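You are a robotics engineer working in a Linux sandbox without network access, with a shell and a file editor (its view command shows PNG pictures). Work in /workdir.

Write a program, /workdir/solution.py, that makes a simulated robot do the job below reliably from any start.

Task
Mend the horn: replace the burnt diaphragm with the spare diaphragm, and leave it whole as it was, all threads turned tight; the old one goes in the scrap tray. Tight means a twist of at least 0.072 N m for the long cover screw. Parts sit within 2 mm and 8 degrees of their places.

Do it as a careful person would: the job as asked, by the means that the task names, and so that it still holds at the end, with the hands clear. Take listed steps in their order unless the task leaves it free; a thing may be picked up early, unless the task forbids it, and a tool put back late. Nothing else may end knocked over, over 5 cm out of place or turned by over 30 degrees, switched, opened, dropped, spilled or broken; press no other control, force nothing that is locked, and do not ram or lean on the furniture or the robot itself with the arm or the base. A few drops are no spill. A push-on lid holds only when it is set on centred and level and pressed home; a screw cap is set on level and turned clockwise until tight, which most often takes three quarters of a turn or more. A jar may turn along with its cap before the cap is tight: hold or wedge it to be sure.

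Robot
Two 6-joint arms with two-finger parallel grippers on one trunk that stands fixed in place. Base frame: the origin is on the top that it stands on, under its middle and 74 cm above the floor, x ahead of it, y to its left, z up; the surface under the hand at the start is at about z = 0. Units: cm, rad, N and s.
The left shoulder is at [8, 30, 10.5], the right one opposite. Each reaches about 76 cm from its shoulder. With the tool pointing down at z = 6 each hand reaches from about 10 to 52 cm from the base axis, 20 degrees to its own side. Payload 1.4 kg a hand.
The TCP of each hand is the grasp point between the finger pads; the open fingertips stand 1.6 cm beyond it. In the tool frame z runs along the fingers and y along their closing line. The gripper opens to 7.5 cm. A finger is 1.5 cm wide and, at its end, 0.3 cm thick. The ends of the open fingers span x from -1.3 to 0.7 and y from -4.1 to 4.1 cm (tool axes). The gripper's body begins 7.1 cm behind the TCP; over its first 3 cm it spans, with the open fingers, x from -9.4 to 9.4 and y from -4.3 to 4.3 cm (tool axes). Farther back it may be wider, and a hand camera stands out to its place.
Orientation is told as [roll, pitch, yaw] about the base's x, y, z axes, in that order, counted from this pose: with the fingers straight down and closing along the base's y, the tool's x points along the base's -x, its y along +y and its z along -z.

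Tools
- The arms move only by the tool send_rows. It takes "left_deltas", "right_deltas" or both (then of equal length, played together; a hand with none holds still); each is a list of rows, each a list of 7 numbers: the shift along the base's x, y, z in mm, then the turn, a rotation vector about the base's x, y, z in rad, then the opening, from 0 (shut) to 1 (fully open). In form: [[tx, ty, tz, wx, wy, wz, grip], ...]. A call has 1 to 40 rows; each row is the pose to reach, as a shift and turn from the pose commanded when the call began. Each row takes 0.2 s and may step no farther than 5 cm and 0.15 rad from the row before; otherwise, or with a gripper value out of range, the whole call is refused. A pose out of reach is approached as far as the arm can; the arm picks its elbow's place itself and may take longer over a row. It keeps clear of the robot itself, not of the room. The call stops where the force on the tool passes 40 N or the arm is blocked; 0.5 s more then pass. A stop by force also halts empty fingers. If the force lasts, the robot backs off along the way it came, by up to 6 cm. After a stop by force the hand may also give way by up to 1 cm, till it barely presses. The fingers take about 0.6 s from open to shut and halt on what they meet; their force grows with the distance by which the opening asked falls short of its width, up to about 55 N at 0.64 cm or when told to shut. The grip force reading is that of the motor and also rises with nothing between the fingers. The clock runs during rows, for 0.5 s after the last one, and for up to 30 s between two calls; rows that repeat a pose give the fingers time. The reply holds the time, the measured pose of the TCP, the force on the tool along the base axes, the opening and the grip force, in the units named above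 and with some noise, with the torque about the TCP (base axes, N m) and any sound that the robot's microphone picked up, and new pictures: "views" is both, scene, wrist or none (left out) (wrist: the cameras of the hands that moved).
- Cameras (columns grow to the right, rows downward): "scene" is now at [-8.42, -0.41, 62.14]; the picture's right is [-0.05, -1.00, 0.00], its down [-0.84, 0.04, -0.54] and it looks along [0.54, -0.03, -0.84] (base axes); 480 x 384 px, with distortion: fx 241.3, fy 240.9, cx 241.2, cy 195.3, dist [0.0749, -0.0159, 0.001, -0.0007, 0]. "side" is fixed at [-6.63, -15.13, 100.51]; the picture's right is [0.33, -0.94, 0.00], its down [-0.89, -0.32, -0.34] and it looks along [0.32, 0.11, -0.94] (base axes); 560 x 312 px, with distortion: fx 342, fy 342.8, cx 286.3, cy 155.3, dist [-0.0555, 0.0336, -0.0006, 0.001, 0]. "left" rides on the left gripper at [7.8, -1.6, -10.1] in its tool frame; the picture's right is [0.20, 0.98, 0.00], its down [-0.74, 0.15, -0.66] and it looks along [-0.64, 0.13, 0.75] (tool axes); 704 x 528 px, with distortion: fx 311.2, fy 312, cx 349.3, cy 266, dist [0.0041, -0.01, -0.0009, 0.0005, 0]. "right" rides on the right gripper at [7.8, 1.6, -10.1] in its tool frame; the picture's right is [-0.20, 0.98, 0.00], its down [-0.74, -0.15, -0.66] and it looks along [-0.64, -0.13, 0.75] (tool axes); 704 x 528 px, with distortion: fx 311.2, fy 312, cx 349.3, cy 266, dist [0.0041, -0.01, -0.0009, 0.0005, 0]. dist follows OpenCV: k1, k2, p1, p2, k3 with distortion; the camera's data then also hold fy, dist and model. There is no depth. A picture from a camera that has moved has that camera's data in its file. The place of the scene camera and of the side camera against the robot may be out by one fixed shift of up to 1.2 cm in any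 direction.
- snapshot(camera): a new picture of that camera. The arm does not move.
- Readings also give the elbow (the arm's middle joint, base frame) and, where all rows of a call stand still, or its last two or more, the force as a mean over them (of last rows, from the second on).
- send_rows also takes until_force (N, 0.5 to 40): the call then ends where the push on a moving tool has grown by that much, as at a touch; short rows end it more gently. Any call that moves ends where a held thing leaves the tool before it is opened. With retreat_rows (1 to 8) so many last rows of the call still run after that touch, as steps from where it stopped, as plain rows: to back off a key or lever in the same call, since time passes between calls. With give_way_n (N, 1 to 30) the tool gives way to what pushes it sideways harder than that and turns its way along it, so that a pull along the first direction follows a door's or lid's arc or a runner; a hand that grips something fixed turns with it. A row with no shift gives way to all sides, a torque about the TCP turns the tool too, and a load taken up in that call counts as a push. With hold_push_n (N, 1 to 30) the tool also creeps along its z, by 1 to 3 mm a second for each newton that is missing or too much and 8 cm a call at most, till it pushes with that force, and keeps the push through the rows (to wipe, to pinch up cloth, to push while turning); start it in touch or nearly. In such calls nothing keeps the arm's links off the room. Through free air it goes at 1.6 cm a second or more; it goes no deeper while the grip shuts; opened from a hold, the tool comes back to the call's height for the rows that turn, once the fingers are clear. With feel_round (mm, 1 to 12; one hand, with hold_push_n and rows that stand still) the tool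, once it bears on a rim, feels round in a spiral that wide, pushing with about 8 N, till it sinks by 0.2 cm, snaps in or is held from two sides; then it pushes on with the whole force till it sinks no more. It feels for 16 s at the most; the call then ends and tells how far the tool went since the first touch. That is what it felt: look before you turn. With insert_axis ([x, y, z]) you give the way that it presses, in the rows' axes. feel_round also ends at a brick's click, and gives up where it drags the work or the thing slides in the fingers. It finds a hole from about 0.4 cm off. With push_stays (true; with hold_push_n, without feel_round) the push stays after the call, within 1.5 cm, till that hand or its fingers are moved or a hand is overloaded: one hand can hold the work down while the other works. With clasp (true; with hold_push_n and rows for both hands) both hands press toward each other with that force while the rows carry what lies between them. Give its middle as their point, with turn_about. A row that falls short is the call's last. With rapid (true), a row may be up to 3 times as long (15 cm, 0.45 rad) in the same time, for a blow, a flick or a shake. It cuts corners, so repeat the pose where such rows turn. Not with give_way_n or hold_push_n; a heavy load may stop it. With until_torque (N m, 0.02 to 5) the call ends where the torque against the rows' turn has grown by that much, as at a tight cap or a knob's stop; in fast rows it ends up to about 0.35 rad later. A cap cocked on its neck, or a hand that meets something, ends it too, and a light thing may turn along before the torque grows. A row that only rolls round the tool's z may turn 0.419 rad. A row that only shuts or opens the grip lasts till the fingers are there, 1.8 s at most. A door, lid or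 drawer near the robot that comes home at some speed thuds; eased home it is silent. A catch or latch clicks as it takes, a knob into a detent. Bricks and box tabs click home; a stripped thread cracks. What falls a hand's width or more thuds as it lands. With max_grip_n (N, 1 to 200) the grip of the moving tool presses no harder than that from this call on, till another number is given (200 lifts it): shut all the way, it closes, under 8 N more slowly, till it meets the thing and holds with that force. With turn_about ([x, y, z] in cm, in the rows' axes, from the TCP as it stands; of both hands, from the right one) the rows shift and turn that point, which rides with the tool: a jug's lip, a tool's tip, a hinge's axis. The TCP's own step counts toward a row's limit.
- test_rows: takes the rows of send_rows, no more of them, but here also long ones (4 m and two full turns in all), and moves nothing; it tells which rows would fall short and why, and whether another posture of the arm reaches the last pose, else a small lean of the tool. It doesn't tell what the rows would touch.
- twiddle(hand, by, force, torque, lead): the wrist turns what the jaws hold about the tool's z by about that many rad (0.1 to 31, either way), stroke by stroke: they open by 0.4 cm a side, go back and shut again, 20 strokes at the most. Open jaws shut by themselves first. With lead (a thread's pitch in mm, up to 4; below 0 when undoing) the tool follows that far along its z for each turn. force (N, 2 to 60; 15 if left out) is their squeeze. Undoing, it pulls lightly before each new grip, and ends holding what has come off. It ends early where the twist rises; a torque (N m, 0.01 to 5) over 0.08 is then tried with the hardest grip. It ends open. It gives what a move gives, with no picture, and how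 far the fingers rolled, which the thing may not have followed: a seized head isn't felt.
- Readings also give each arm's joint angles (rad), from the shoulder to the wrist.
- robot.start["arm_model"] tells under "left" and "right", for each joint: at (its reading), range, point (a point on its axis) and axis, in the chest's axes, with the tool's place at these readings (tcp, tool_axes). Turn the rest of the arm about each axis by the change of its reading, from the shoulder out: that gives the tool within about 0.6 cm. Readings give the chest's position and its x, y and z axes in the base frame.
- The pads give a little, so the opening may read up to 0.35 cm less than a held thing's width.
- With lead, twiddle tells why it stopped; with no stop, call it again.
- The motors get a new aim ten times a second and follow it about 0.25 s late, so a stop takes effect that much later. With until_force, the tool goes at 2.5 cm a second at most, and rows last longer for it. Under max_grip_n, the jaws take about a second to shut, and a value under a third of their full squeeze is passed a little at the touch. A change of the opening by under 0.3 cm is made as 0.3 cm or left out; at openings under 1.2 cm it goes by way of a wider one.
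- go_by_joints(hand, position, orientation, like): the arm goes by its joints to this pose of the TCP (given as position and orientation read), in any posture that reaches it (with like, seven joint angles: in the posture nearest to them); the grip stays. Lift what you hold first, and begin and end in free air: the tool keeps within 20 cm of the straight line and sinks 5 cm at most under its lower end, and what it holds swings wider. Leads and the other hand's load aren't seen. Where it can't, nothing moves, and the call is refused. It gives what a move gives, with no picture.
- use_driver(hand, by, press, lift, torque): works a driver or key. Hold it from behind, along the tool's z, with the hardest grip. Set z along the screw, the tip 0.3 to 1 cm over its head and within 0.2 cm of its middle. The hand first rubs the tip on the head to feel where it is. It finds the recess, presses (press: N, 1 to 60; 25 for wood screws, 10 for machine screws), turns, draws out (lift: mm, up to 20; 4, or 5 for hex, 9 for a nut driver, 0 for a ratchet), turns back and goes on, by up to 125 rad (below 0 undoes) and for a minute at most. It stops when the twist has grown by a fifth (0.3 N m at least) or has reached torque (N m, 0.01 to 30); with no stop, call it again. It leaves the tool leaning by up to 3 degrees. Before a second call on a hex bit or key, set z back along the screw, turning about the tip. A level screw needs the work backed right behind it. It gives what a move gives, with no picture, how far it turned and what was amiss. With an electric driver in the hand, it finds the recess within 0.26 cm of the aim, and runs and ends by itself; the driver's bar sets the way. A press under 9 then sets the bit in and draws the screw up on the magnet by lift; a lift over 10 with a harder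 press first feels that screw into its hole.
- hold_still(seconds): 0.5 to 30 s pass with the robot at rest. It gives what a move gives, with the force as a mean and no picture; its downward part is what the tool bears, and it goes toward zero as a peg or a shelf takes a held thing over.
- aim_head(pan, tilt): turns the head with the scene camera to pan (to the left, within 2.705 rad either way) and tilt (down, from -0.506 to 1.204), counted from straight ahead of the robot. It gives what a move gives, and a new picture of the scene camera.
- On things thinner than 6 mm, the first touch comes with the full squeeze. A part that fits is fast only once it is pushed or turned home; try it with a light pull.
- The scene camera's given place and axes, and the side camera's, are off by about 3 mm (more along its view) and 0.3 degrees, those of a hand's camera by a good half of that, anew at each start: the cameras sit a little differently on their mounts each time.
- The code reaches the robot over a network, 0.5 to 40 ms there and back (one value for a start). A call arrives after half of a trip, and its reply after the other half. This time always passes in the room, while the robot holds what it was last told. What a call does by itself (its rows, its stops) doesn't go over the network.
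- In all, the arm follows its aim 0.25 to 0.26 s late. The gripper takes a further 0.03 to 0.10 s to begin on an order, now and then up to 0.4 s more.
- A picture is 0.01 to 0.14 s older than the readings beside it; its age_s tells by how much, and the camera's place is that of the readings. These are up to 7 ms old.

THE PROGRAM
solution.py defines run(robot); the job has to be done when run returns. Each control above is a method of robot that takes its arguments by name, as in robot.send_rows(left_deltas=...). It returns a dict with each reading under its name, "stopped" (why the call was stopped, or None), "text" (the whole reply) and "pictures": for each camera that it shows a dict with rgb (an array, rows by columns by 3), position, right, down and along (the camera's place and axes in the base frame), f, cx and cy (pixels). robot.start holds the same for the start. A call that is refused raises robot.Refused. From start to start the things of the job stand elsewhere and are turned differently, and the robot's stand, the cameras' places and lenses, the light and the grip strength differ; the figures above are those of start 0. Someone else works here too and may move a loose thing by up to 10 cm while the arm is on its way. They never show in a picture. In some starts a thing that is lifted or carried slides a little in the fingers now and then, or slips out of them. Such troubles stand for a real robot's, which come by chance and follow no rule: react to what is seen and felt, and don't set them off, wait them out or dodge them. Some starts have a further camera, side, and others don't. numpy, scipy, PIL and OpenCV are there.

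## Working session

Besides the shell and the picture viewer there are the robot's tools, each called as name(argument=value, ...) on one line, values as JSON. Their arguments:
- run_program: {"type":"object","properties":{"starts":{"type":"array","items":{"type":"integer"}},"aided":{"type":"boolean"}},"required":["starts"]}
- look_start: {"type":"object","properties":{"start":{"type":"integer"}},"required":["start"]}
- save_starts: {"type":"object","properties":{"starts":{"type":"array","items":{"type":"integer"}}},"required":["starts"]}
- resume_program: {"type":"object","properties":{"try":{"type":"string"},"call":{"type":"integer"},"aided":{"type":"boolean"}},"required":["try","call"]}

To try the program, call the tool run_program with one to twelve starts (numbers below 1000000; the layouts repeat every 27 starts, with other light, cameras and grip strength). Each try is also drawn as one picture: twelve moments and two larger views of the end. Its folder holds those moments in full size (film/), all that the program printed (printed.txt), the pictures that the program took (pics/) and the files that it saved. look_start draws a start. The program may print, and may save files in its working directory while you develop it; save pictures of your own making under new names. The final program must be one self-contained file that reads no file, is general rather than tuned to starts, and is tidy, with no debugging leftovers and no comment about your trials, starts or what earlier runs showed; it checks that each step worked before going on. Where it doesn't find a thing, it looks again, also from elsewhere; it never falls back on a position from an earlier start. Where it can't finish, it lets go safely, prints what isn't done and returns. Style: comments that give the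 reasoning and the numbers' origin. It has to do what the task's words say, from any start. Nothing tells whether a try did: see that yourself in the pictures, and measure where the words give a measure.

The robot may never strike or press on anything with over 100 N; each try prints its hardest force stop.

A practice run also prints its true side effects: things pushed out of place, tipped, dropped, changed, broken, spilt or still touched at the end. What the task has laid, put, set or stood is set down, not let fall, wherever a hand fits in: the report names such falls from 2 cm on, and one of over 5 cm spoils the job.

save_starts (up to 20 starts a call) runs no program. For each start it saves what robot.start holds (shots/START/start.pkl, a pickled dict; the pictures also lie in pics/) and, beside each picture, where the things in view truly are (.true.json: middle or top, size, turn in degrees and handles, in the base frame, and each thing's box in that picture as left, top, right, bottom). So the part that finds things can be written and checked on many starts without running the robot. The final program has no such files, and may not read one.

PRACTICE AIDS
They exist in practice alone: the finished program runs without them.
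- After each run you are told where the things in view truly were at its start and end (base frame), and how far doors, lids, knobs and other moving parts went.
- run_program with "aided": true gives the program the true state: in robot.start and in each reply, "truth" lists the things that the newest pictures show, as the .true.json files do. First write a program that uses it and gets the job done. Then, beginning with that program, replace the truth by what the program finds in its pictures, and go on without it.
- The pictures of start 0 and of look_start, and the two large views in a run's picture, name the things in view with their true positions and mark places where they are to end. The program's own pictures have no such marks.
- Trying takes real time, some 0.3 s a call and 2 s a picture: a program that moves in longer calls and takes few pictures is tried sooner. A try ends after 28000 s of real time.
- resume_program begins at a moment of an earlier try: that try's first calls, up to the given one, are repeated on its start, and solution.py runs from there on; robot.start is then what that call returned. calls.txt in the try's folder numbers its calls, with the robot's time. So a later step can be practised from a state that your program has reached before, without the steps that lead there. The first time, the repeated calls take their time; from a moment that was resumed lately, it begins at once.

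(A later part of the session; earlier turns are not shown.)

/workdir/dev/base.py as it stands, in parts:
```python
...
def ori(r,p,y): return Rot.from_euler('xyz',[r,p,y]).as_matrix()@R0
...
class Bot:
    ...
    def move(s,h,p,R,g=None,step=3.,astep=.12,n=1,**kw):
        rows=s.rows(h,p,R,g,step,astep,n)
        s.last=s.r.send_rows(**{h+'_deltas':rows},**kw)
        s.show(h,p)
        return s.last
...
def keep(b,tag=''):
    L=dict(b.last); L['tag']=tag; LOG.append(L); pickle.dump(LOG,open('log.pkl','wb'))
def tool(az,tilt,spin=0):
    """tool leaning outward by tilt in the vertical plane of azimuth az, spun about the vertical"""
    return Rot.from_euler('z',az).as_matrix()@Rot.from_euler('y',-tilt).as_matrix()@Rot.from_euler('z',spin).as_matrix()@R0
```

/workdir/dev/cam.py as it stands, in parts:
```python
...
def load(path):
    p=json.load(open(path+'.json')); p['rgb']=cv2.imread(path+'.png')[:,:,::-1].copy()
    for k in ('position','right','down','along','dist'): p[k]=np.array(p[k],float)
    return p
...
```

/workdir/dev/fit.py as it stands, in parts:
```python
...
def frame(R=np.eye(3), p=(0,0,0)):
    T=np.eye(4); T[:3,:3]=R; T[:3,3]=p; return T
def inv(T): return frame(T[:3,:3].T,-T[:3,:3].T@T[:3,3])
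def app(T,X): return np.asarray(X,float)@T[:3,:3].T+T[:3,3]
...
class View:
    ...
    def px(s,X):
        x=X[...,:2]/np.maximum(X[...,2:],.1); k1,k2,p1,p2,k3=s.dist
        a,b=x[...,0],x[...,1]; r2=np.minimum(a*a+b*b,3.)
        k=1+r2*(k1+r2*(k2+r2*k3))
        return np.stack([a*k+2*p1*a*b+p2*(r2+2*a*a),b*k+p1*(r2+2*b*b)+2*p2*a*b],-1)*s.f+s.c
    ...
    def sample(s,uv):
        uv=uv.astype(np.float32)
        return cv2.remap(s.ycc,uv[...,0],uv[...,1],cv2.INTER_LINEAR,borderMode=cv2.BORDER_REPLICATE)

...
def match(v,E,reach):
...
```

View /workdir/v/a.png

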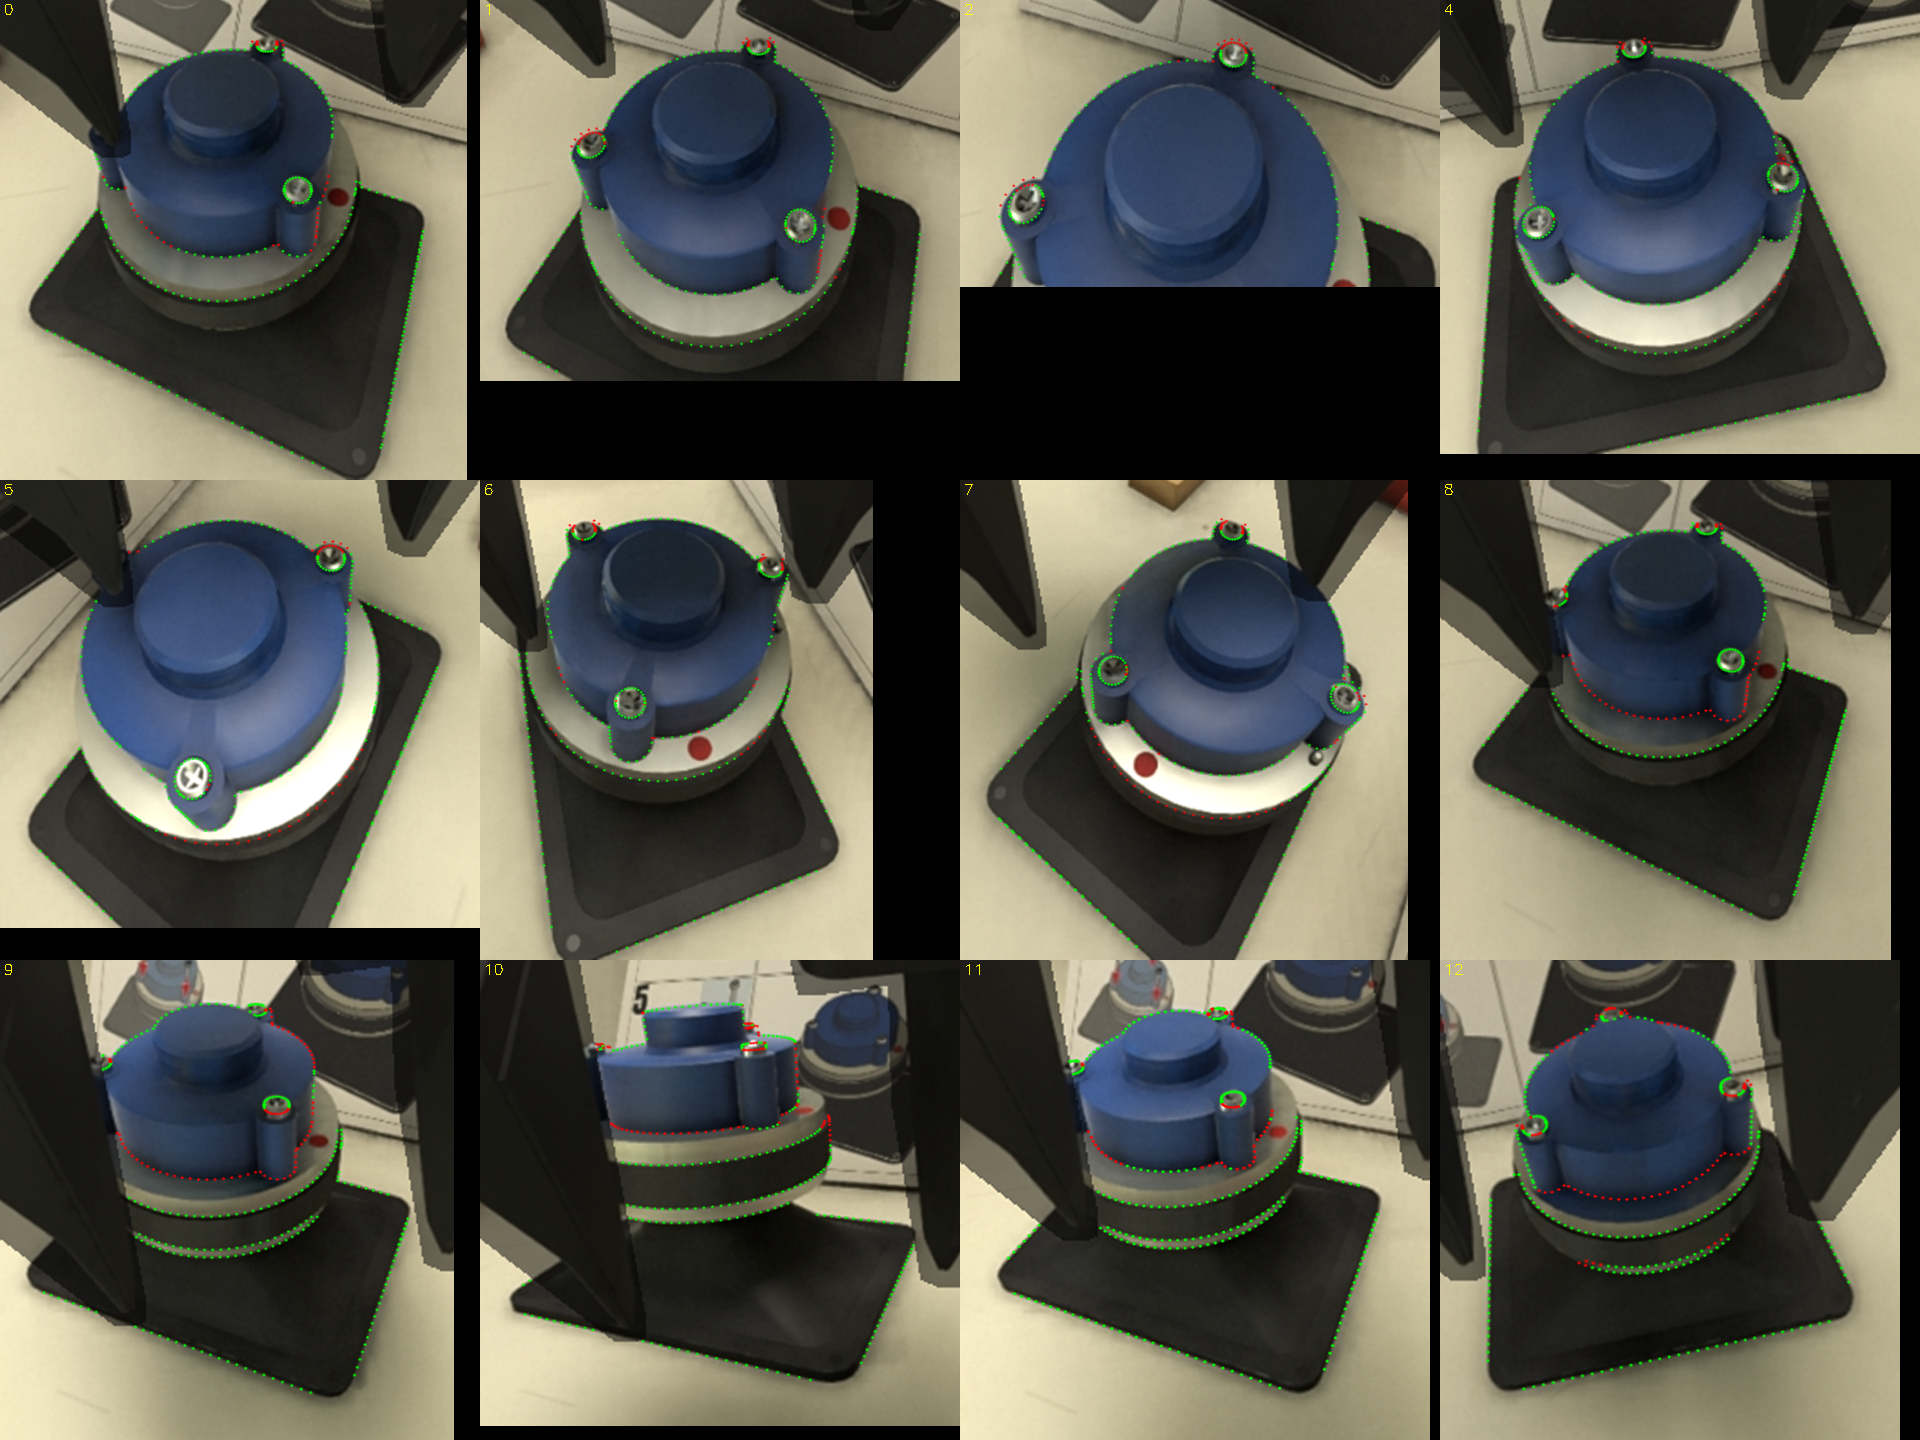

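```bash
cd /workdir; cat > solution.py <<'EOF'
import sys,os
sys.path.insert(0,'/workdir/dev')
from base import *
def run(robot):
    b=Bot(robot); keep(b,'start')
    def rows(r,tag,**kw):
        b.last=robot.send_rows(right_deltas=r,**kw); b.last['rows']=r; keep(b,tag)
        print(tag,np.round(r[-1],3),b.last['t'],b.last['right_position'],b.last['right_orientation'],b.last['right_ft_force'],b.last['right_joint angles'],b.last['right_gripper_width'])
    rows(b.rows('right',[30,-12,15],tool(.6,.1)),'go')
    for k in range(3): rows([[0,0,0,0,0,0,1]]*2,'wait')
    for ax in (0,1,2):
        for sg,n in ((1,6),(-1,12),(1,6)):
            for k in range(n):
                r=[0,0,0,0,0,0,1]; r[ax]=sg*2; rows([r],'step')
    # dither
    for k in range(4):
        rows(b.rows('right',np.array([30,-12,14])+np.random.RandomState(k).randn(3)*2,tool(.6,.1)),'go')
        r=[]
        for i in range(14):
            a=14*(1-i/13)*(-1)**i
            r.append([a*.3,a*.9,a*.6,a*.002,a*.002,a*.002,1])
        rows(r,'dither')
    rows(b.rows('right',[25,-28,14],tool(0,0)),'go')
    rows(b.rows('right',[12,-3,14],tool(1.3,0)),'go')
    for g in (1,.75,.5,.25,.1,0):
        rows([[0,0,0,0,0,0,g]]*3,'grip',views='wrist')
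    b.move('left',[25,32,12],tool(0,0))
    for g in (1,.75,.5,.25,.1,0):
        b.last=robot.send_rows(left_deltas=[[0,0,0,0,0,0,g]]*3,views='wrist'); keep(b,'grip')
EOF
```

```text
(no output)
```

run_program(starts=[0])

```text
start 0: the program ran to its end; ended at 96 s after 99 calls; force stops 0; side effects: none; picture: runs/005_start0/film.png
truly, at the start (base frame, cm): spare diaphragm middle [18.2, -11.6, 0.8], turned 173.0 degrees; blue driver cover middle [38.2, -10.0, 9.8], turned -90.0 degrees; scrap top [38.8, 18.0, 0.4], turned -90.0 degrees; way bar (green end pushed in: it drives in; red: o middle [43.6, -42.7, 10.8], slid to -0.5 (shut -0.5, open 0.5); electric cross screwdriver middle [43.6, -43.1, 15.9], turned -13.0 degrees; electric cross screwdriver shaft middle [43.5, -43.2, 5.5], turned to 0.1 degrees (shut 0.0, open 360.0); scrap tray middle [38.8, 18.0, 1.5], turned -90.0 degrees; pink packing pad middle [28.3, -28.0, 0.4], turned -90.0 degrees; tool block middle [47.6, -44.2, 3.5], turned -13.0 degrees; cross screwdriver middle [51.6, -45.1, 10.1], turned -13.0 degrees; spirit bottle middle [23.3, -38.0, 4.1], turned -91.0 degrees; speaker horn middle [37.8, -10.0, 4.2], turned -90.0 degrees; leaflet middle [58.5, -14.1, 13.3], turned -89.0 degrees; screw block middle [26.8, 6.0, 1.3], turned -90.0 degrees
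truly, at the end (base frame, cm): spare diaphragm middle [18.2, -11.6, 0.8], turned 173.0 degrees; blue driver cover middle [38.2, -10.0, 9.8], turned -90.0 degrees; long cover screw middle [35.8, -6.4, 9.0], turned -90.0 degrees; scrap top [38.8, 18.0, 0.4], turned -90.0 degrees; screw block middle [26.8, 6.0, 1.3], turned -90.0 degrees; scrap tray middle [38.8, 18.0, 1.5], turned -90.0 degrees; speaker horn middle [37.8, -10.0, 4.2], turned -90.0 degrees; pink packing pad middle [28.3, -28.0, 0.4], turned -90.0 degrees; spirit bottle middle [23.3, -38.0, 4.1], turned -91.0 degrees
truly, parts that move: way bar (green end pushed in: it drives in; red: o slides from -5 (shut) to 5 (open) mm: -5 at the start, -5 to -5 on the way, -5 at the end; electric cross screwdriver shaft turns from 0 (shut) to 360 (open) degrees: 0.1 at the start, 0.1 to 0.1 on the way, 0.1 at the end
2.5 [33.59, -13.13, 12.51] [-0.002, -0.093, 0.6] [3.9, 3.7, 2.8] [0.553, 0.279, 0.0, 1.494, 1.276, 1.569, -0.045] 7.51
dither [-0. -0. -0. -0. -0. -0.  1.] 65.8 [33.39, -13.24, 12.84] [-0.002, -0.101, 0.598] [0.2, -0.9, 0.1] [0.555, 0.262, 0.0, 1.501, 1.276, 1.567, -0.044] 7.51
go [-4.2235e+01  1.1275e+01 -3.1124e+01  1.0000e-03  2.0000e-03  2.0000e-03
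  1.0000e+00] 66.8 [29.58, -12.02, 9.68] [0.005, -0.091, 0.597] [5.1, 2.1, 1.7] [0.644, 0.182, 0.0, 1.728, 1.143, 1.569, 0.047] 7.51
dither [-0. -0. -0. -0. -0. -0.  1.] 70.1 [29.11, -12.07, 9.74] [0.004, -0.096, 0.597] [-0.5, 0.2, -0.5] [0.653, 0.159, 0.0, 1.751, 1.136, 1.573, 0.056] 7.51
go [ 4.4673e+01  9.4300e+00  4.4530e+01 -1.0000e-03 -6.0000e-03  3.0000e-03
  1.0000e+00] 71.2 [33.59, -11.05, 14.41] [-0.003, -0.112, 0.599] [-4.9, -2.8, -2.7] [0.602, 0.314, 0.0, 1.372, 1.346, 1.574, 0.005] 7.51
dither [-0. -0. -0. -0. -0. -0.  1.] 74.6 [33.67, -11.26, 14.12] [-0.002, -0.1, 0.605] [-1.7, -0.3, -0.9] [0.597, 0.321, 0.0, 1.374, 1.347, 1.573, -0.007] 7.51
go [-8.670e+01 -1.674e+02 -1.200e+00 -2.800e-02  9.800e-02 -6.040e-01
  1.000e+00] 76.5 [25.52, -27.88, 14.14] [-0.003, -0.014, 0.002] [3.7, 1.3, 1.8] [0.093, -0.133, 0.0, 1.881, 1.379, 1.574, 0.091] 7.51
go [-1.352e+02  2.488e+02 -1.400e+00 -7.000e-03  1.400e-02  1.298e+00
  1.000e+00] 79.2 [11.81, -3.19, 13.95] [0.007, -0.002, 1.286] [-1.0, -3.8, -2.7] [1.344, 0.175, 0.0, 1.578, 1.388, 1.564, 0.058] 7.51
grip [0 0 0 0 0 0 1] 80.3 [11.79, -3.17, 13.95] [0.008, -0.004, 1.286] [0.3, -3.0, -1.1] [1.344, 0.175, 0.0, 1.578, 1.386, 1.562, 0.058] 7.51
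grip [0.   0.   0.   0.   0.   0.   0.75] 81.7 [11.78, -3.14, 13.94] [0.008, -0.002, 1.286] [-0.8, -3.4, -2.0] [1.346, 0.176, 0.0, 1.576, 1.386, 1.564, 0.058] 5.59
grip [0.  0.  0.  0.  0.  0.  0.5] 83.0 [11.78, -3.11, 13.9] [0.008, -0.002, 1.286] [-0.3, -3.2, -2.5] [1.346, 0.178, 0.0, 1.576, 1.386, 1.564, 0.058] 3.81
grip [0.   0.   0.   0.   0.   0.   0.25] 84.4 [11.8, -3.12, 13.9] [0.008, -0.002, 1.288] [-0.7, -2.5, -1.0] [1.346, 0.178, 0.0, 1.576, 1.386, 1.564, 0.056] 1.89
grip [0.  0.  0.  0.  0.  0.  0.1] 85.7 [11.77, -3.08, 13.99] [0.009, 0.0, 1.29] [-0.8, -1.9, -0.4] [1.346, 0.18, 0.0, 1.571, 1.391, 1.564, 0.056] 0.81
grip [0 0 0 0 0 0 0] 86.9 [11.78, -3.1, 13.99] [0.007, 0.0, 1.29] [0.8, -1.8, -1.5] [1.346, 0.18, 0.0, 1.571, 1.391, 1.562, 0.056] 0.0
left t 88.4 aim [25 32 12] at [25.11, 31.84, 12.25] [-0.002, -0.005, 0.002] F [2.5, 0.3, 3.6] w 7.51 0.1 q [-0.08, -0.143, 0.0, 1.967, 1.312, 1.567, -0.079]
```

```bash
cd /workdir; python3 - <<'EOF'
import sys,pickle; sys.path.insert(0,'dev')
from base import *
L=pickle.load(open('runs/005_start0/log.pkl','rb'))
p=np.array(L[0]['right_position']); R=ori(*L[0]['right_orientation'])
for l in L[1:]:
    if 'rows' not in l: continue
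    r=l['rows'][-1]; p=p+np.array(r[:3])/10; R=Rot.from_rotvec(r[3:6]).as_matrix()@R
    print(l['tag'],np.round(r[:3],1),'pos',l['right_position'],'err',(np.array(l['right_position'])-p).round(2),(Rot.from_matrix(ori(*l['right_orientation'])@R.T).as_rotvec()*1000).round(0),l['right_ft_force'])
EOF
```

```text
go [-99.  175.   31.8] pos [29.95, -12.15, 14.66] err [-0.05 -0.15 -0.34] [-5. 16. -2.] [3.7, 1.3, 3.4]
wait [0 0 0] pos [29.94, -12.14, 14.65] err [-0.06 -0.14 -0.35] [-4. 19. -0.] [2.9, 1.5, 0.5]
wait [0 0 0] pos [29.94, -12.14, 14.65] err [-0.06 -0.14 -0.35] [-4. 19. -0.] [1.9, 1.8, 1.6]
wait [0 0 0] pos [29.94, -12.14, 14.65] err [-0.06 -0.14 -0.35] [-4. 19. -0.] [1.7, 1.3, 0.9]
step [2 0 0] pos [29.95, -12.16, 14.64] err [-0.25 -0.16 -0.36] [-4. 19. -0.] [1.9, 1.4, 0.8]
step [2 0 0] pos [30.03, -12.19, 14.69] err [-0.37 -0.19 -0.31] [-3. 16. -2.] [-0.5, -0.8, -0.3]
step [2 0 0] pos [30.15, -12.13, 14.79] err [-0.45 -0.13 -0.21] [ 1. 11. -0.] [-4.6, -2.7, -2.7]
step [2 0 0] pos [30.37, -12.07, 15.02] err [-0.43 -0.07  0.02] [ 6.  3. -0.] [-2.6, -1.4, -1.8]
step [2 0 0] pos [30.59, -12.07, 14.96] err [-0.41 -0.07 -0.04] [ 5.  5. -0.] [-3.1, -1.0, -1.3]
step [2 0 0] pos [30.97, -11.95, 14.99] err [-0.23  0.05 -0.01] [ 5.  2. -0.] [-4.4, -3.3, -3.1]
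step [-2  0  0] pos [30.97, -11.9, 15.0] err [-0.03  0.1   0.  ] [6. 0. 1.] [-1.0, -0.4, -0.6]
step [-2  0  0] pos [30.9, -11.84, 15.01] err [0.1  0.16 0.01] [6. 0. 3.] [0.6, 0.2, 0.0]
step [-2  0  0] pos [30.85, -11.76, 15.03] err [0.25 0.24 0.03] [7. 1. 3.] [2.1, 0.4, 1.0]
step [-2  0  0] pos [30.63, -11.88, 14.78] err [ 0.23  0.12 -0.22] [ 1. 11.  1.] [5.4, 2.7, 2.2]
step [-2  0  0] pos [30.41, -11.87, 14.77] err [ 0.21  0.13 -0.23] [ 1. 11.  3.] [3.7, 1.3, 1.6]
step [-2  0  0] pos [30.23, -11.9, 14.78] err [ 0.23  0.1  -0.22] [-0. 13.  1.] [4.4, 2.6, 2.1]
step [-2  0  0] pos [29.98, -11.86, 14.77] err [ 0.18  0.14 -0.23] [-2. 15.  3.] [3.1, 1.9, 1.5]
step [-2  0  0] pos [29.66, -12.03, 14.76] err [ 0.06 -0.03 -0.24] [-3. 16.  2.] [2.8, 2.3, 2.3]
step [-2  0  0] pos [29.45, -12.14, 14.78] err [ 0.05 -0.14 -0.22] [-3. 17.  1.] [3.0, 1.1, 1.8]
step [-2  0  0] pos [29.26, -12.0, 14.7] err [ 0.06  0.   -0.3 ] [-4. 19.  3.] [2.0, 0.6, 0.4]
step [-2  0  0] pos [29.09, -11.94, 14.8] err [ 0.09  0.06 -0.2 ] [-3. 16.  1.] [3.7, 1.6, 1.5]
step [-2  0  0] pos [28.87, -11.97, 14.82] err [ 0.07  0.03 -0.18] [-3. 16.  1.] [4.9, 2.7, 2.8]
step [2 0 0] pos [28.88, -11.99, 14.8] err [-0.12  0.01 -0.2 ] [-3. 17.  3.] [1.0, 0.4, 0.2]
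step [2 0 0] pos [28.91, -12.07, 14.78] err [-0.29 -0.07 -0.22] [-3. 17. -0.] [-1.4, -0.7, -1.3]
step [2 0 0] pos [28.98, -12.06, 14.82] err [-0.42 -0.06 -0.18] [-2. 15. -0.] [-2.1, -1.5, -2.3]
step [2 0 0] pos [29.13, -12.0, 14.96] err [-0.47  0.   -0.04] [ 1. 11. -0.] [-3.0, -1.8, -1.8]
step [2 0 0] pos [29.34, -11.97, 14.96] err [-0.46  0.03 -0.04] [ 2.  9. -1.] [-4.9, -2.1, -2.9]
step [2 0 0] pos [29.55, -11.98, 14.9] err [-0.45  0.02 -0.1 ] [ 2. 10. -0.] [-1.8, -0.7, -1.8]
step [0 2 0] pos [29.77, -11.78, 15.0] err [-0.23  0.02  0.  ] [ 6.  4. -0.] [-2.7, -1.2, -3.2]
step [0 2 0] pos [29.86, -11.58, 14.99] err [-0.14  0.02 -0.01] [6. 3. 3.] [-1.0, -1.6, -2.2]
step [0 2 0] pos [29.96, -11.45, 14.99] err [-0.04 -0.05 -0.01] [6. 3. 1.] [-2.0, -2.9, -2.2]
step [0 2 0] pos [29.99, -11.22, 15.0] err [-0.01 -0.02  0.  ] [9. 3. 3.] [-2.4, -2.7, -1.9]
step [0 2 0] pos [29.95, -11.06, 15.04] err [-0.05 -0.06  0.04] [9. 3. 3.] [-1.9, -2.4, -1.9]
step [0 2 0] pos [30.01, -10.87, 15.05] err [ 0.01 -0.07  0.05] [10.  1.  1.] [0.3, -2.0, -0.2]
step [ 0 -2  0] pos [29.99, -10.86, 15.07] err [-0.01  0.14  0.07] [11. -1.  1.] [0.7, 0.0, -0.9]
step [ 0 -2  0] pos [30.07, -11.0, 15.06] err [0.07 0.2  0.06] [10.  2. -2.] [0.0, 0.6, -0.4]
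step [ 0 -2  0] pos [30.08, -11.01, 15.07] err [0.08 0.39 0.07] [11.  0. -1.] [0.3, 1.0, 1.3]
step [ 0 -2  0] pos [30.09, -11.27, 14.91] err [ 0.09  0.33 -0.09] [ 5.  5. -0.] [1.6, 2.1, 1.7]
step [ 0 -2  0] pos [30.06, -11.46, 14.82] err [ 0.06  0.34 -0.18] [ 2.  9. -0.] [1.8, 2.3, 1.0]
step [ 0 -2  0] pos [30.03, -11.65, 14.8] err [ 0.03  0.35 -0.2 ] [ 2. 11. -0.] [1.4, 1.6, 2.0]
step [ 0 -2  0] pos [30.01, -11.86, 14.8] err [ 0.01  0.34 -0.2 ] [-0.  9. -1.] [1.8, 2.1, 1.0]
step [ 0 -2  0] pos [29.97, -12.03, 14.83] err [-0.03  0.37 -0.17] [-1. 10. -1.] [2.2, 2.3, 1.5]
step [ 0 -2  0] pos [29.99, -12.23, 14.87] err [-0.01  0.37 -0.13] [-1. 10. -1.] [3.0, 2.7, 1.8]
step [ 0 -2  0] pos [30.0, -12.42, 14.87] err [ 0.    0.38 -0.13] [-1. 10. -1.] [2.1, 3.0, 1.2]
step [ 0 -2  0] pos [30.1, -12.59, 14.89] err [ 0.1   0.41 -0.11] [-2. 10. -1.] [1.8, 2.5, 1.3]
step [ 0 -2  0] pos [29.91, -12.83, 14.79] err [-0.09  0.37 -0.21] [-4. 13. -1.] [2.1, 1.9, 1.8]
step [0 2 0] pos [29.9, -12.81, 14.78] err [-0.1   0.19 -0.22] [-5. 15. -1.] [1.3, 1.4, 0.5]
step [0 2 0] pos [29.88, -12.74, 14.78] err [-0.12  0.06 -0.22] [-5. 15.  0.] [0.6, 0.4, 0.2]
step [0 2 0] pos [29.83, -12.66, 14.79] err [-0.17 -0.06 -0.21] [-6. 14.  2.] [-2.2, -1.2, -2.2]
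step [0 2 0] pos [29.88, -12.46, 14.93] err [-0.12 -0.06 -0.07] [1. 8. 0.] [-0.1, -1.0, -0.4]
step [0 2 0] pos [29.8, -12.37, 14.94] err [-0.2  -0.17 -0.06] [1. 8. 0.] [-0.9, -1.8, -1.6]
step [0 2 0] pos [29.87, -12.13, 15.07] err [-0.13 -0.13  0.07] [4. 4. 2.] [-2.1, -2.3, -2.2]
step [0 0 2] pos [29.96, -12.06, 15.3] err [-0.04 -0.06  0.1 ] [ 6. -0.  1.] [-1.9, -1.5, -0.9]
step [0 0 2] pos [29.91, -12.03, 15.48] err [-0.09 -0.03  0.08] [ 6. -0.  1.] [-3.9, -3.5, -3.5]
step [0 0 2] pos [29.94, -12.06, 15.72] err [-0.06 -0.06  0.12] [ 6. -0.  1.] [-0.6, -0.4, -2.1]
step [0 0 2] pos [29.99, -12.07, 15.91] err [-0.01 -0.07  0.11] [ 6. -0.  1.] [-2.0, -2.4, -2.1]
step [0 0 2] pos [29.93, -12.04, 16.09] err [-0.07 -0.04  0.09] [6. 0. 1.] [-2.1, -2.3, -2.6]
step [0 0 2] pos [29.89, -12.07, 16.21] err [-0.11 -0.07  0.01] [5. 2. 2.] [-1.6, -2.1, -1.3]
step [ 0  0 -2] pos [29.93, -12.05, 16.19] err [-0.07 -0.05  0.19] [6. 0. 1.] [-3.7, -3.5, -2.7]
step [ 0  0 -2] pos [29.94, -12.03, 16.19] err [-0.06 -0.03  0.39] [6. 0. 1.] [-0.5, -1.0, 0.7]
step [ 0  0 -2] pos [29.92, -12.04, 15.96] err [-0.08 -0.04  0.36] [5. 2. 1.] [0.2, 1.2, 1.3]
step [ 0  0 -2] pos [29.85, -12.09, 15.82] err [-0.15 -0.09  0.42] [3. 4. 1.] [1.0, -0.3, 1.0]
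step [ 0  0 -2] pos [29.93, -12.06, 15.53] err [-0.07 -0.06  0.33] [4. 4. 0.] [1.5, 0.9, 1.4]
step [ 0  0 -2] pos [29.96, -12.0, 15.37] err [-0.04  0.    0.37] [5. 2. 1.] [1.7, 0.1, 3.0]
step [ 0  0 -2] pos [29.92, -12.03, 15.08] err [-0.08 -0.03  0.28] [2. 5. 0.] [1.3, 0.2, 1.0]
step [ 0  0 -2] pos [29.96, -12.02, 14.94] err [-0.04 -0.02  0.34] [2. 5. 0.] [1.7, 0.6, 0.9]
step [ 0  0 -2] pos [29.96, -12.07, 14.61] err [-0.04 -0.07  0.21] [ 2.  6. -1.] [1.1, 1.0, 1.2]
step [ 0  0 -2] pos [29.99, -12.02, 14.4] err [-0.01 -0.02  0.2 ] [ 2.  6. -1.] [1.5, 1.6, 1.6]
step [ 0  0 -2] pos [29.99, -12.02, 14.11] err [-0.01 -0.02  0.11] [ 1.  8. -1.] [2.1, 0.5, 0.7]
step [ 0  0 -2] pos [30.01, -12.0, 14.1] err [0.01 0.   0.3 ] [ 2.  6. -1.] [1.2, 0.4, 2.1]
step [0 0 2] pos [29.99, -11.98, 14.11] err [-0.01  0.02  0.11] [2. 6. 0.] [0.4, -0.6, 0.6]
step [0 0 2] pos [29.98, -11.99, 14.11] err [-0.02  0.01 -0.09] [1. 8. 0.] [-1.7, -1.2, -2.1]
step [0 0 2] pos [29.91, -12.01, 14.12] err [-0.09 -0.01 -0.28] [0. 9. 1.] [0.3, -0.7, -1.8]
step [0 0 2] pos [29.89, -12.04, 14.25] err [-0.11 -0.04 -0.35] [-1. 10.  1.] [-0.2, -0.8, -2.3]
step [0 0 2] pos [29.94, -12.08, 14.49] err [-0.06 -0.08 -0.31] [ 0.  9. -1.] [-3.3, -2.6, -2.7]
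step [0 0 2] pos [29.96, -12.03, 14.81] err [-0.04 -0.03 -0.19] [2. 6. 0.] [-2.6, -2.7, -2.5]
go [35.7  8.3 11.5] pos [33.33, -11.18, 16.25] err [-0.24 -0.01  0.1 ] [10. -3.  1.] [1.4, 1.3, 0.4]
dither [-0. -0. -0.] pos [33.4, -11.22, 16.22] err [-0.17 -0.05  0.07] [-3.  4.  2.] [-2.5, -1.5, -2.2]
go [ -1.5 -20.  -32.8] pos [33.59, -13.13, 12.51] err [ 0.17  0.04 -0.36] [-8.  9.  2.] [3.9, 3.7, 2.8]
dither [-0. -0. -0.] pos [33.39, -13.24, 12.84] err [-0.03 -0.07 -0.03] [-4.  2. -0.] [0.2, -0.9, 0.1]
go [-42.2  11.3 -31.1] pos [29.58, -12.02, 9.68] err [ 0.39  0.03 -0.08] [-5. 12. -3.] [5.1, 2.1, 1.7]
dither [-0. -0. -0.] pos [29.11, -12.07, 9.74] err [-0.08 -0.02 -0.02] [-3.  8. -3.] [-0.5, 0.2, -0.5]
go [44.7  9.4 44.5] pos [33.59, -11.05, 14.41] err [-0.07  0.05  0.2 ] [ 1. -4. -4.] [-4.9, -2.8, -2.7]
dither [-0. -0. -0.] pos [33.67, -11.26, 14.12] err [ 0.01 -0.16 -0.09] [-5.  7.  2.] [-1.7, -0.3, -0.9]
go [ -86.7 -167.4   -1.2] pos [25.52, -27.88, 14.14] err [ 0.53 -0.04  0.05] [-3. -6.  4.] [3.7, 1.3, 1.8]
go [-135.2  248.8   -1.4] pos [11.81, -3.19, 13.95] err [ 0.34 -0.23 -0.  ] [  9.   2. -10.] [-1.0, -3.8, -2.7]
grip [0 0 0] pos [11.79, -3.17, 13.95] err [ 0.32 -0.21 -0.  ] [ 11.   2. -10.] [0.3, -3.0, -1.1]
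grip [0 0 0] pos [11.78, -3.14, 13.94] err [ 0.31 -0.18 -0.01] [  9.   3. -10.] [-0.8, -3.4, -2.0]
grip [0 0 0] pos [11.78, -3.11, 13.9] err [ 0.31 -0.15 -0.05] [  9.   3. -10.] [-0.3, -3.2, -2.5]
grip [0 0 0] pos [11.8, -3.12, 13.9] err [ 0.33 -0.16 -0.05] [ 9.  3. -8.] [-0.7, -2.5, -1.0]
grip [0 0 0] pos [11.77, -3.08, 13.99] err [ 0.3  -0.12  0.04] [ 8.  4. -6.] [-0.8, -1.9, -0.4]
grip [0 0 0] pos [11.78, -3.1, 13.99] err [ 0.31 -0.14  0.04] [ 7.  2. -6.] [0.8, -1.8, -1.5]
```

```bash
cd /workdir; python3 - <<'EOF'
import sys,pickle; sys.path.insert(0,'dev')
from base import *
L=[l for l in pickle.load(open('runs/005_start0/log.pkl','rb')) if l['tag']=='grip']
ims=[]
for k in (0,2,5,6,8,11):
    l=L[k]; h=list(l['pictures'])[0]; im=l['pictures'][h]['rgb'][:,:,::-1]
    im=(255*(im/255.)**.6).astype(np.uint8)
    cv2.imwrite(f'v/g{k}.png',im)
    ims.append(im)
cv2.imwrite('v/a.png',np.vstack([np.hstack(ims[i::3]) for i in range(3)]))
EOF
```

```text
(no output)
```

View /workdir/v/a.png

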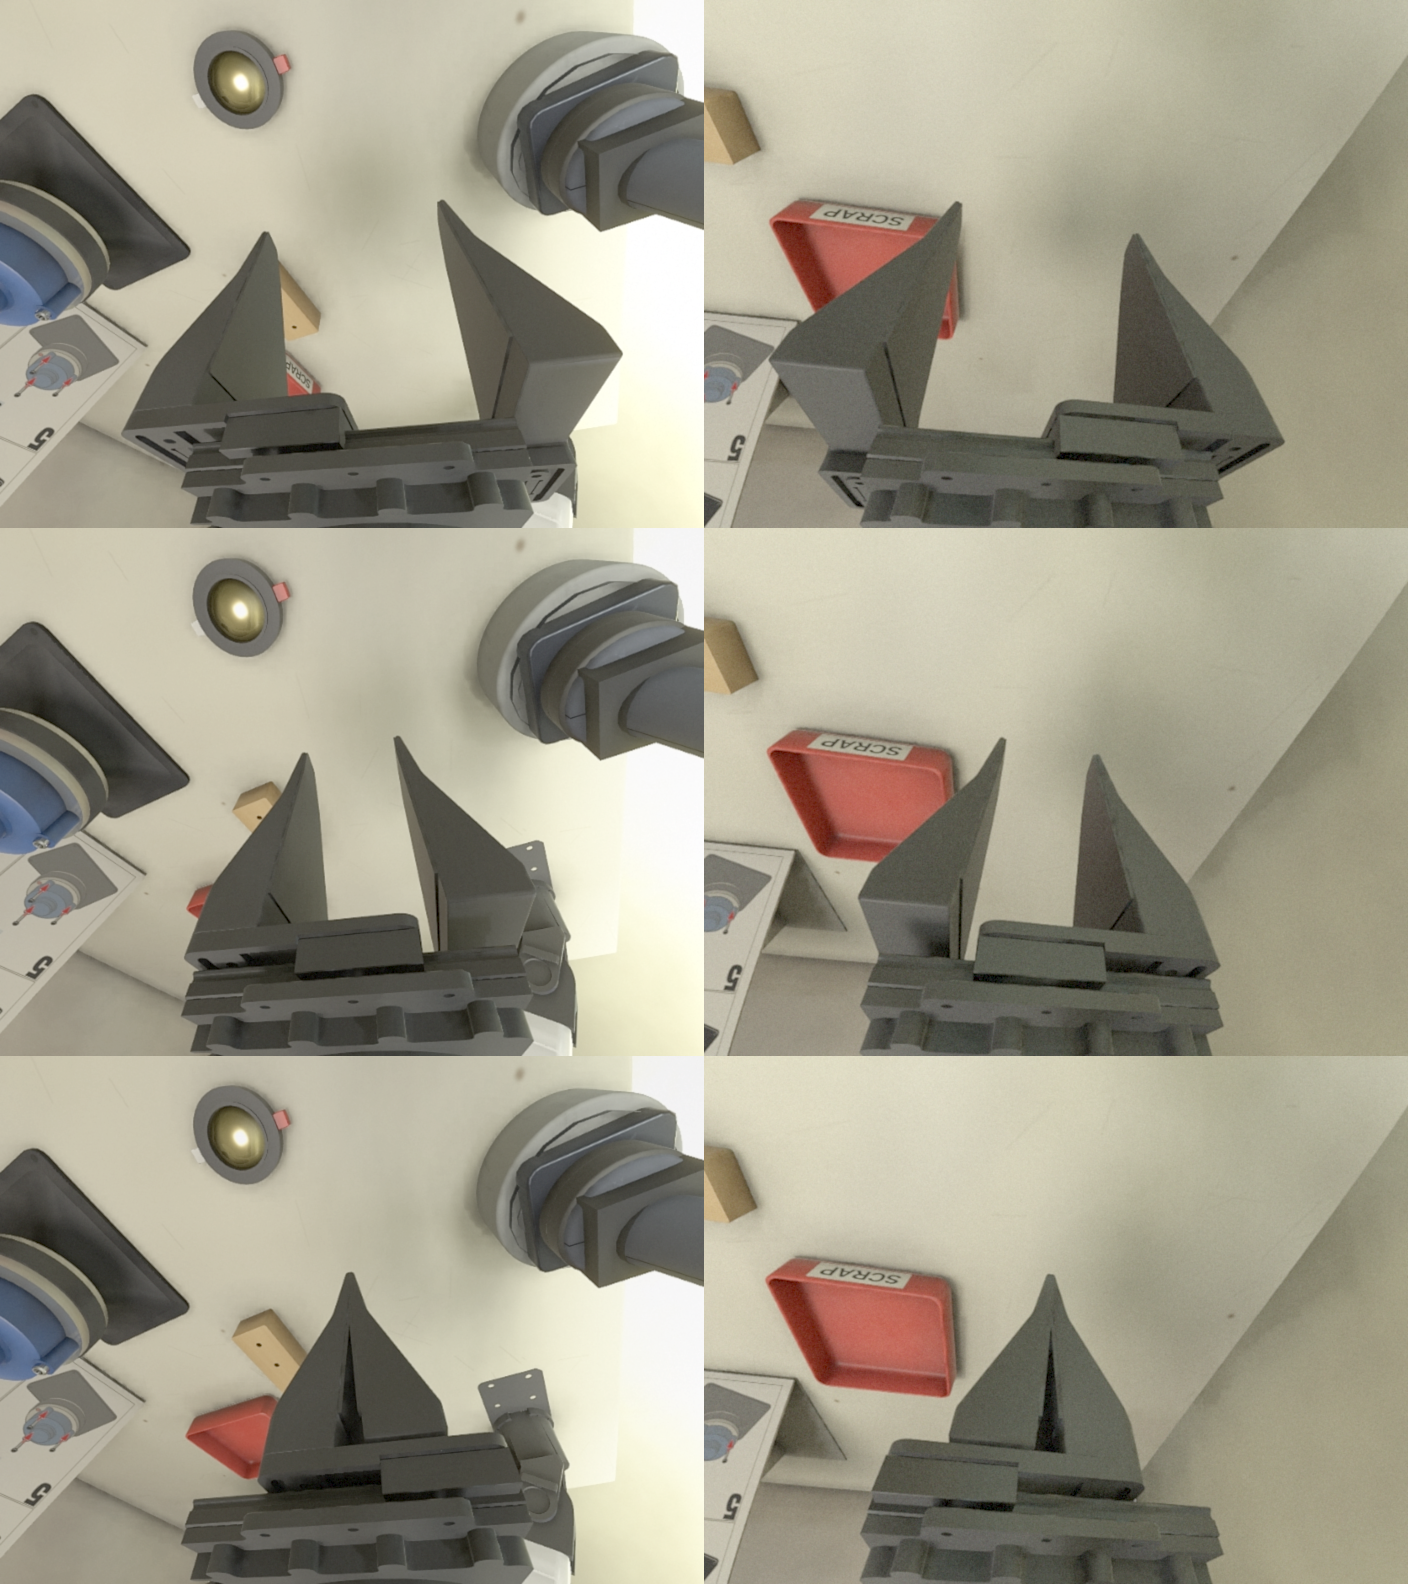

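```bash
cd /workdir; cat > dev/t2.py <<'EOF'
import sys,pickle,time; sys.path.insert(0,'/workdir/dev')
from fit import *
from base import ori
from scipy.optimize import least_squares
np.set_printoptions(suppress=True,precision=3,linewidth=170)
L=[l for l in pickle.load(open('runs/005_start0/log.pkl','rb')) if l['tag']=='grip'][:6]
V=[View(l['pictures']['right']) for l in L]; W=[l['right_gripper_width'] for l in L]
Ms=[inv(frame(ori(*l['right_orientation']),l['right_position']))@v.T for l,v in zip(L,V)]
print(np.mean(Ms,0)); M=Ms[0]
# vertices: side, px at openings index 0,2,5
P={'a_base':(-1,(287,395),(327,390),None),'a_back':(-1,(277,252),(314,245),None),'a_tip1':(-1,(269,234),(307,226),None),'a_tip':(-1,(264,233),(303,226),(346,217)),'a_knee':(-1,(246,265),(288,260),(333,255)),
'a_out':(-1,(157,371),(207,366),(270,355)),'a_cor':(-1,(122,433),(185,428),(258,424)),'a_pl':(-1,(343,394),(414,384),(503,377)),
'b_base':(1,(478,415),(428,420),None),'b_back':(1,(438,215),(395,222),None),'b_tip1':(1,(438,202),(395,210),None),'b_tip':(1,(443,200),(400,208),(353,216)),'b_knee':(1,(474,240),(421,246),(367,254)),'b_out':(1,(602,326),(520,335),(441,343)),'b_cor':(1,(623,354),(533,364),(447,372)),'b_end':(1,(568,437),(516,443),None)}
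X={}
for k,(sg,*pp) in P.items():
    def r(x): return np.concatenate([V[i].px(app(inv(M),x+[0,sg*W[i]/2,0]))-p for i,p in zip((0,2,5),pp) if p])
    s=least_squares(r,[0,0,0]); X[k]=s.x; print(k,s.x,np.abs(s.fun).max().round(1))
SEG=[('a_base','a_back'),('a_back','a_tip1'),('a_tip','a_knee'),('a_knee','a_out'),('a_out','a_cor'),('b_base','b_back'),('b_tip','b_knee'),('b_knee','b_out'),('b_out','b_cor'),('a_tip1','a_tip'),('b_tip1','b_tip'),('b_back','b_tip1')]
keys=list(X); x0=np.array([X[k] for k in keys]); x=x0.copy()
for it in range(4):
    D=[]
    for i in range(6):
        for a,b in SEG:
            if i>=3 and (a,b) in SEG[:2]+SEG[5:6]+SEG[9:]: continue
            ia,ib=keys.index(a),keys.index(b); off=np.array([0,P[a][0]*W[i]/2,0])
            e=V[i].px(app(inv(M),x[[ia,ib]]+off)); n=max(2,int(np.linalg.norm(e[1]-e[0])/4)); f=np.linspace(0,1,n+2)[1:-1,None]
            uv=V[i].px(app(inv(M),x[ia]*(1-f)+x[ib]*f+off)); t=(e[1]-e[0])/np.linalg.norm(e[1]-e[0]); nn=np.tile([t[1],-t[0]],(n,1))*-1
            E=dict(uv=uv,n=nn,w=np.tile([1/110,0,0],(n,1))); o,wt=match(V[i],E,3)
            if it==0 and i==0: print(a,b,wt.mean())
            D.append((i,ia,ib,f,off,nn,uv+o[:,None]*nn,wt))
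    def res(y):
        y=y.reshape(-1,3)
        return np.concatenate([((V[i].px(app(inv(M),y[ia]*(1-f)+y[ib]*f+off))-aim)*nn).sum(1)*wt for i,ia,ib,f,off,nn,aim,wt in D]+[(y-x0).ravel()*2])
    s=least_squares(res,x.ravel(),loss='cauchy',f_scale=.5); x=s.x.reshape(-1,3); print(np.median(abs(s.fun)))
for k,p in zip(keys,x): print(k,p)
pickle.dump((keys,x,SEG,M),open('dev/finger0.pkl','wb'))
EOF
python3 dev/t2.py
```

```text
[[-0.201 -0.74  -0.642  7.753]
 [ 0.98  -0.151 -0.133  1.553]
 [ 0.001 -0.656  0.755 -9.954]
 [ 0.     0.     0.     1.   ]]
a_base [-4.871 -0.136 -3.208] 0.5
a_back [-0.639  0.032  1.784] 0.4
a_tip1 [ 0.326 -0.04   1.969] 0.6
a_tip [ 0.703 -0.045  1.507] 1.0
a_knee [ 0.149 -0.7   -0.051] 2.1
a_out [ 0.328 -2.397 -4.773] 2.7
a_cor [ 0.574 -2.186 -6.755] 1.6
a_pl [ 0.604  3.639 -6.239] 3.4
b_base [-4.835  0.131 -4.813] 0.3
b_back [-0.011  0.099  1.619] 0.2
b_tip1 [0.411 0.177 1.939] 0.2
b_tip [0.766 0.31  1.452] 1.5
b_knee [ 0.619  0.768 -1.129] 1.8
b_out [ 0.748  2.491 -5.293] 1.1
b_cor [ 0.796  2.448 -6.106] 0.7
b_end [-5.987  3.254 -5.435] 0.9
a_base a_back 0.708438424114541
a_back a_tip1 1.0
a_tip a_knee 0.2222222222222222
a_knee a_out 0.0
a_out a_cor 1.0
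b_base b_back 0.0
b_tip b_knee 0.0
b_knee b_out 0.0
b_out b_cor 0.0
a_tip1 a_tip 1.0
b_tip1 b_tip 0.0
b_back b_tip1 0.0
0.0
0.0
0.0
0.0
a_base [-4.934 -0.117 -3.152]
a_back [-0.704  0.092  1.658]
a_tip1 [0.495 0.039 1.87 ]
a_tip [ 0.643 -0.182  1.744]
a_knee [ 0.654 -0.652 -1.022]
a_out [ 0.573 -2.255 -4.698]
a_cor [ 0.42  -2.392 -6.737]
a_pl [ 0.604  3.639 -6.239]
b_base [-4.835  0.131 -4.813]
b_back [-0.011  0.099  1.619]
b_tip1 [0.411 0.177 1.939]
b_tip [0.766 0.31  1.452]
b_knee [ 0.619  0.768 -1.129]
b_out [ 0.748  2.491 -5.293]
b_cor [ 0.796  2.448 -6.106]
b_end [-5.987  3.254 -5.435]
```

```bash
cd /workdir; python3 - <<'EOF'
s=open('dev/t2.py').read()
s=s.replace("E=dict(uv=uv,n=nn,","nn=nn*np.sign((V[0 if 0 else i].sample((uv+4*nn)[None])-V[i].sample((uv-4*nn)[None]))[...,0].mean())\n            E=dict(uv=uv,n=nn,")
open('dev/t2.py','w').write(s)
EOF
python3 dev/t2.py | tail -32
cat > solution.py <<'EOF'
import sys,os
sys.path.insert(0,'/workdir/dev')
from base import *
def run(robot):
    b=Bot(robot); keep(b,'start')
    def v(h,p,R,g=None):
        b.move(h,p,R,g,views='wrist'); keep(b)
    b.move('right',[24,-8,12],tool(0,0))
    b.move('left',[25,15,14],tool(-1.0,.5))
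    v('left',[24,4,11],tool(-1.4,.8))
    v('left',[24,1,11],tool(-1.4,.8))
    b.move('right',[24,-8,12],tool(0,0),0,n=4)
    v('left',[24,1,11],tool(-1.4,.8))
    b.move('right',[24,-9,12],tool(1.6,0),0.3,n=4)
    v('left',[24,1,11],tool(-1.4,.8))
EOF
```

```text
a_base a_back 0.708438424114541
a_back a_tip1 1.0
a_tip a_knee 0.2222222222222222
a_knee a_out 0.0
a_out a_cor 1.0
b_base b_back 0.8823529411764706
b_tip b_knee 1.0
b_knee b_out 0.9736842105263158
b_out b_cor 1.0
a_tip1 a_tip 1.0
b_tip1 b_tip 1.0
b_back b_tip1 1.0
0.11849381695922756
0.11987185944029594
0.10734975008928653
0.10746398501909908
a_base [-4.934 -0.117 -3.152]
a_back [-0.704  0.092  1.658]
a_tip1 [0.494 0.039 1.87 ]
a_tip [ 0.643 -0.182  1.744]
a_knee [ 0.654 -0.652 -1.023]
a_out [ 0.572 -2.256 -4.697]
a_cor [ 0.42  -2.392 -6.737]
a_pl [ 0.604  3.639 -6.239]
b_base [-6.365  0.398 -4.768]
b_back [-1.078  0.059  1.141]
b_tip1 [0.394 0.117 2.05 ]
b_tip [0.627 0.355 1.781]
b_knee [ 0.633  0.843 -1.021]
b_out [ 0.608  2.601 -5.221]
b_cor [ 0.576  2.604 -6.102]
b_end [-5.987  3.254 -5.435]
```

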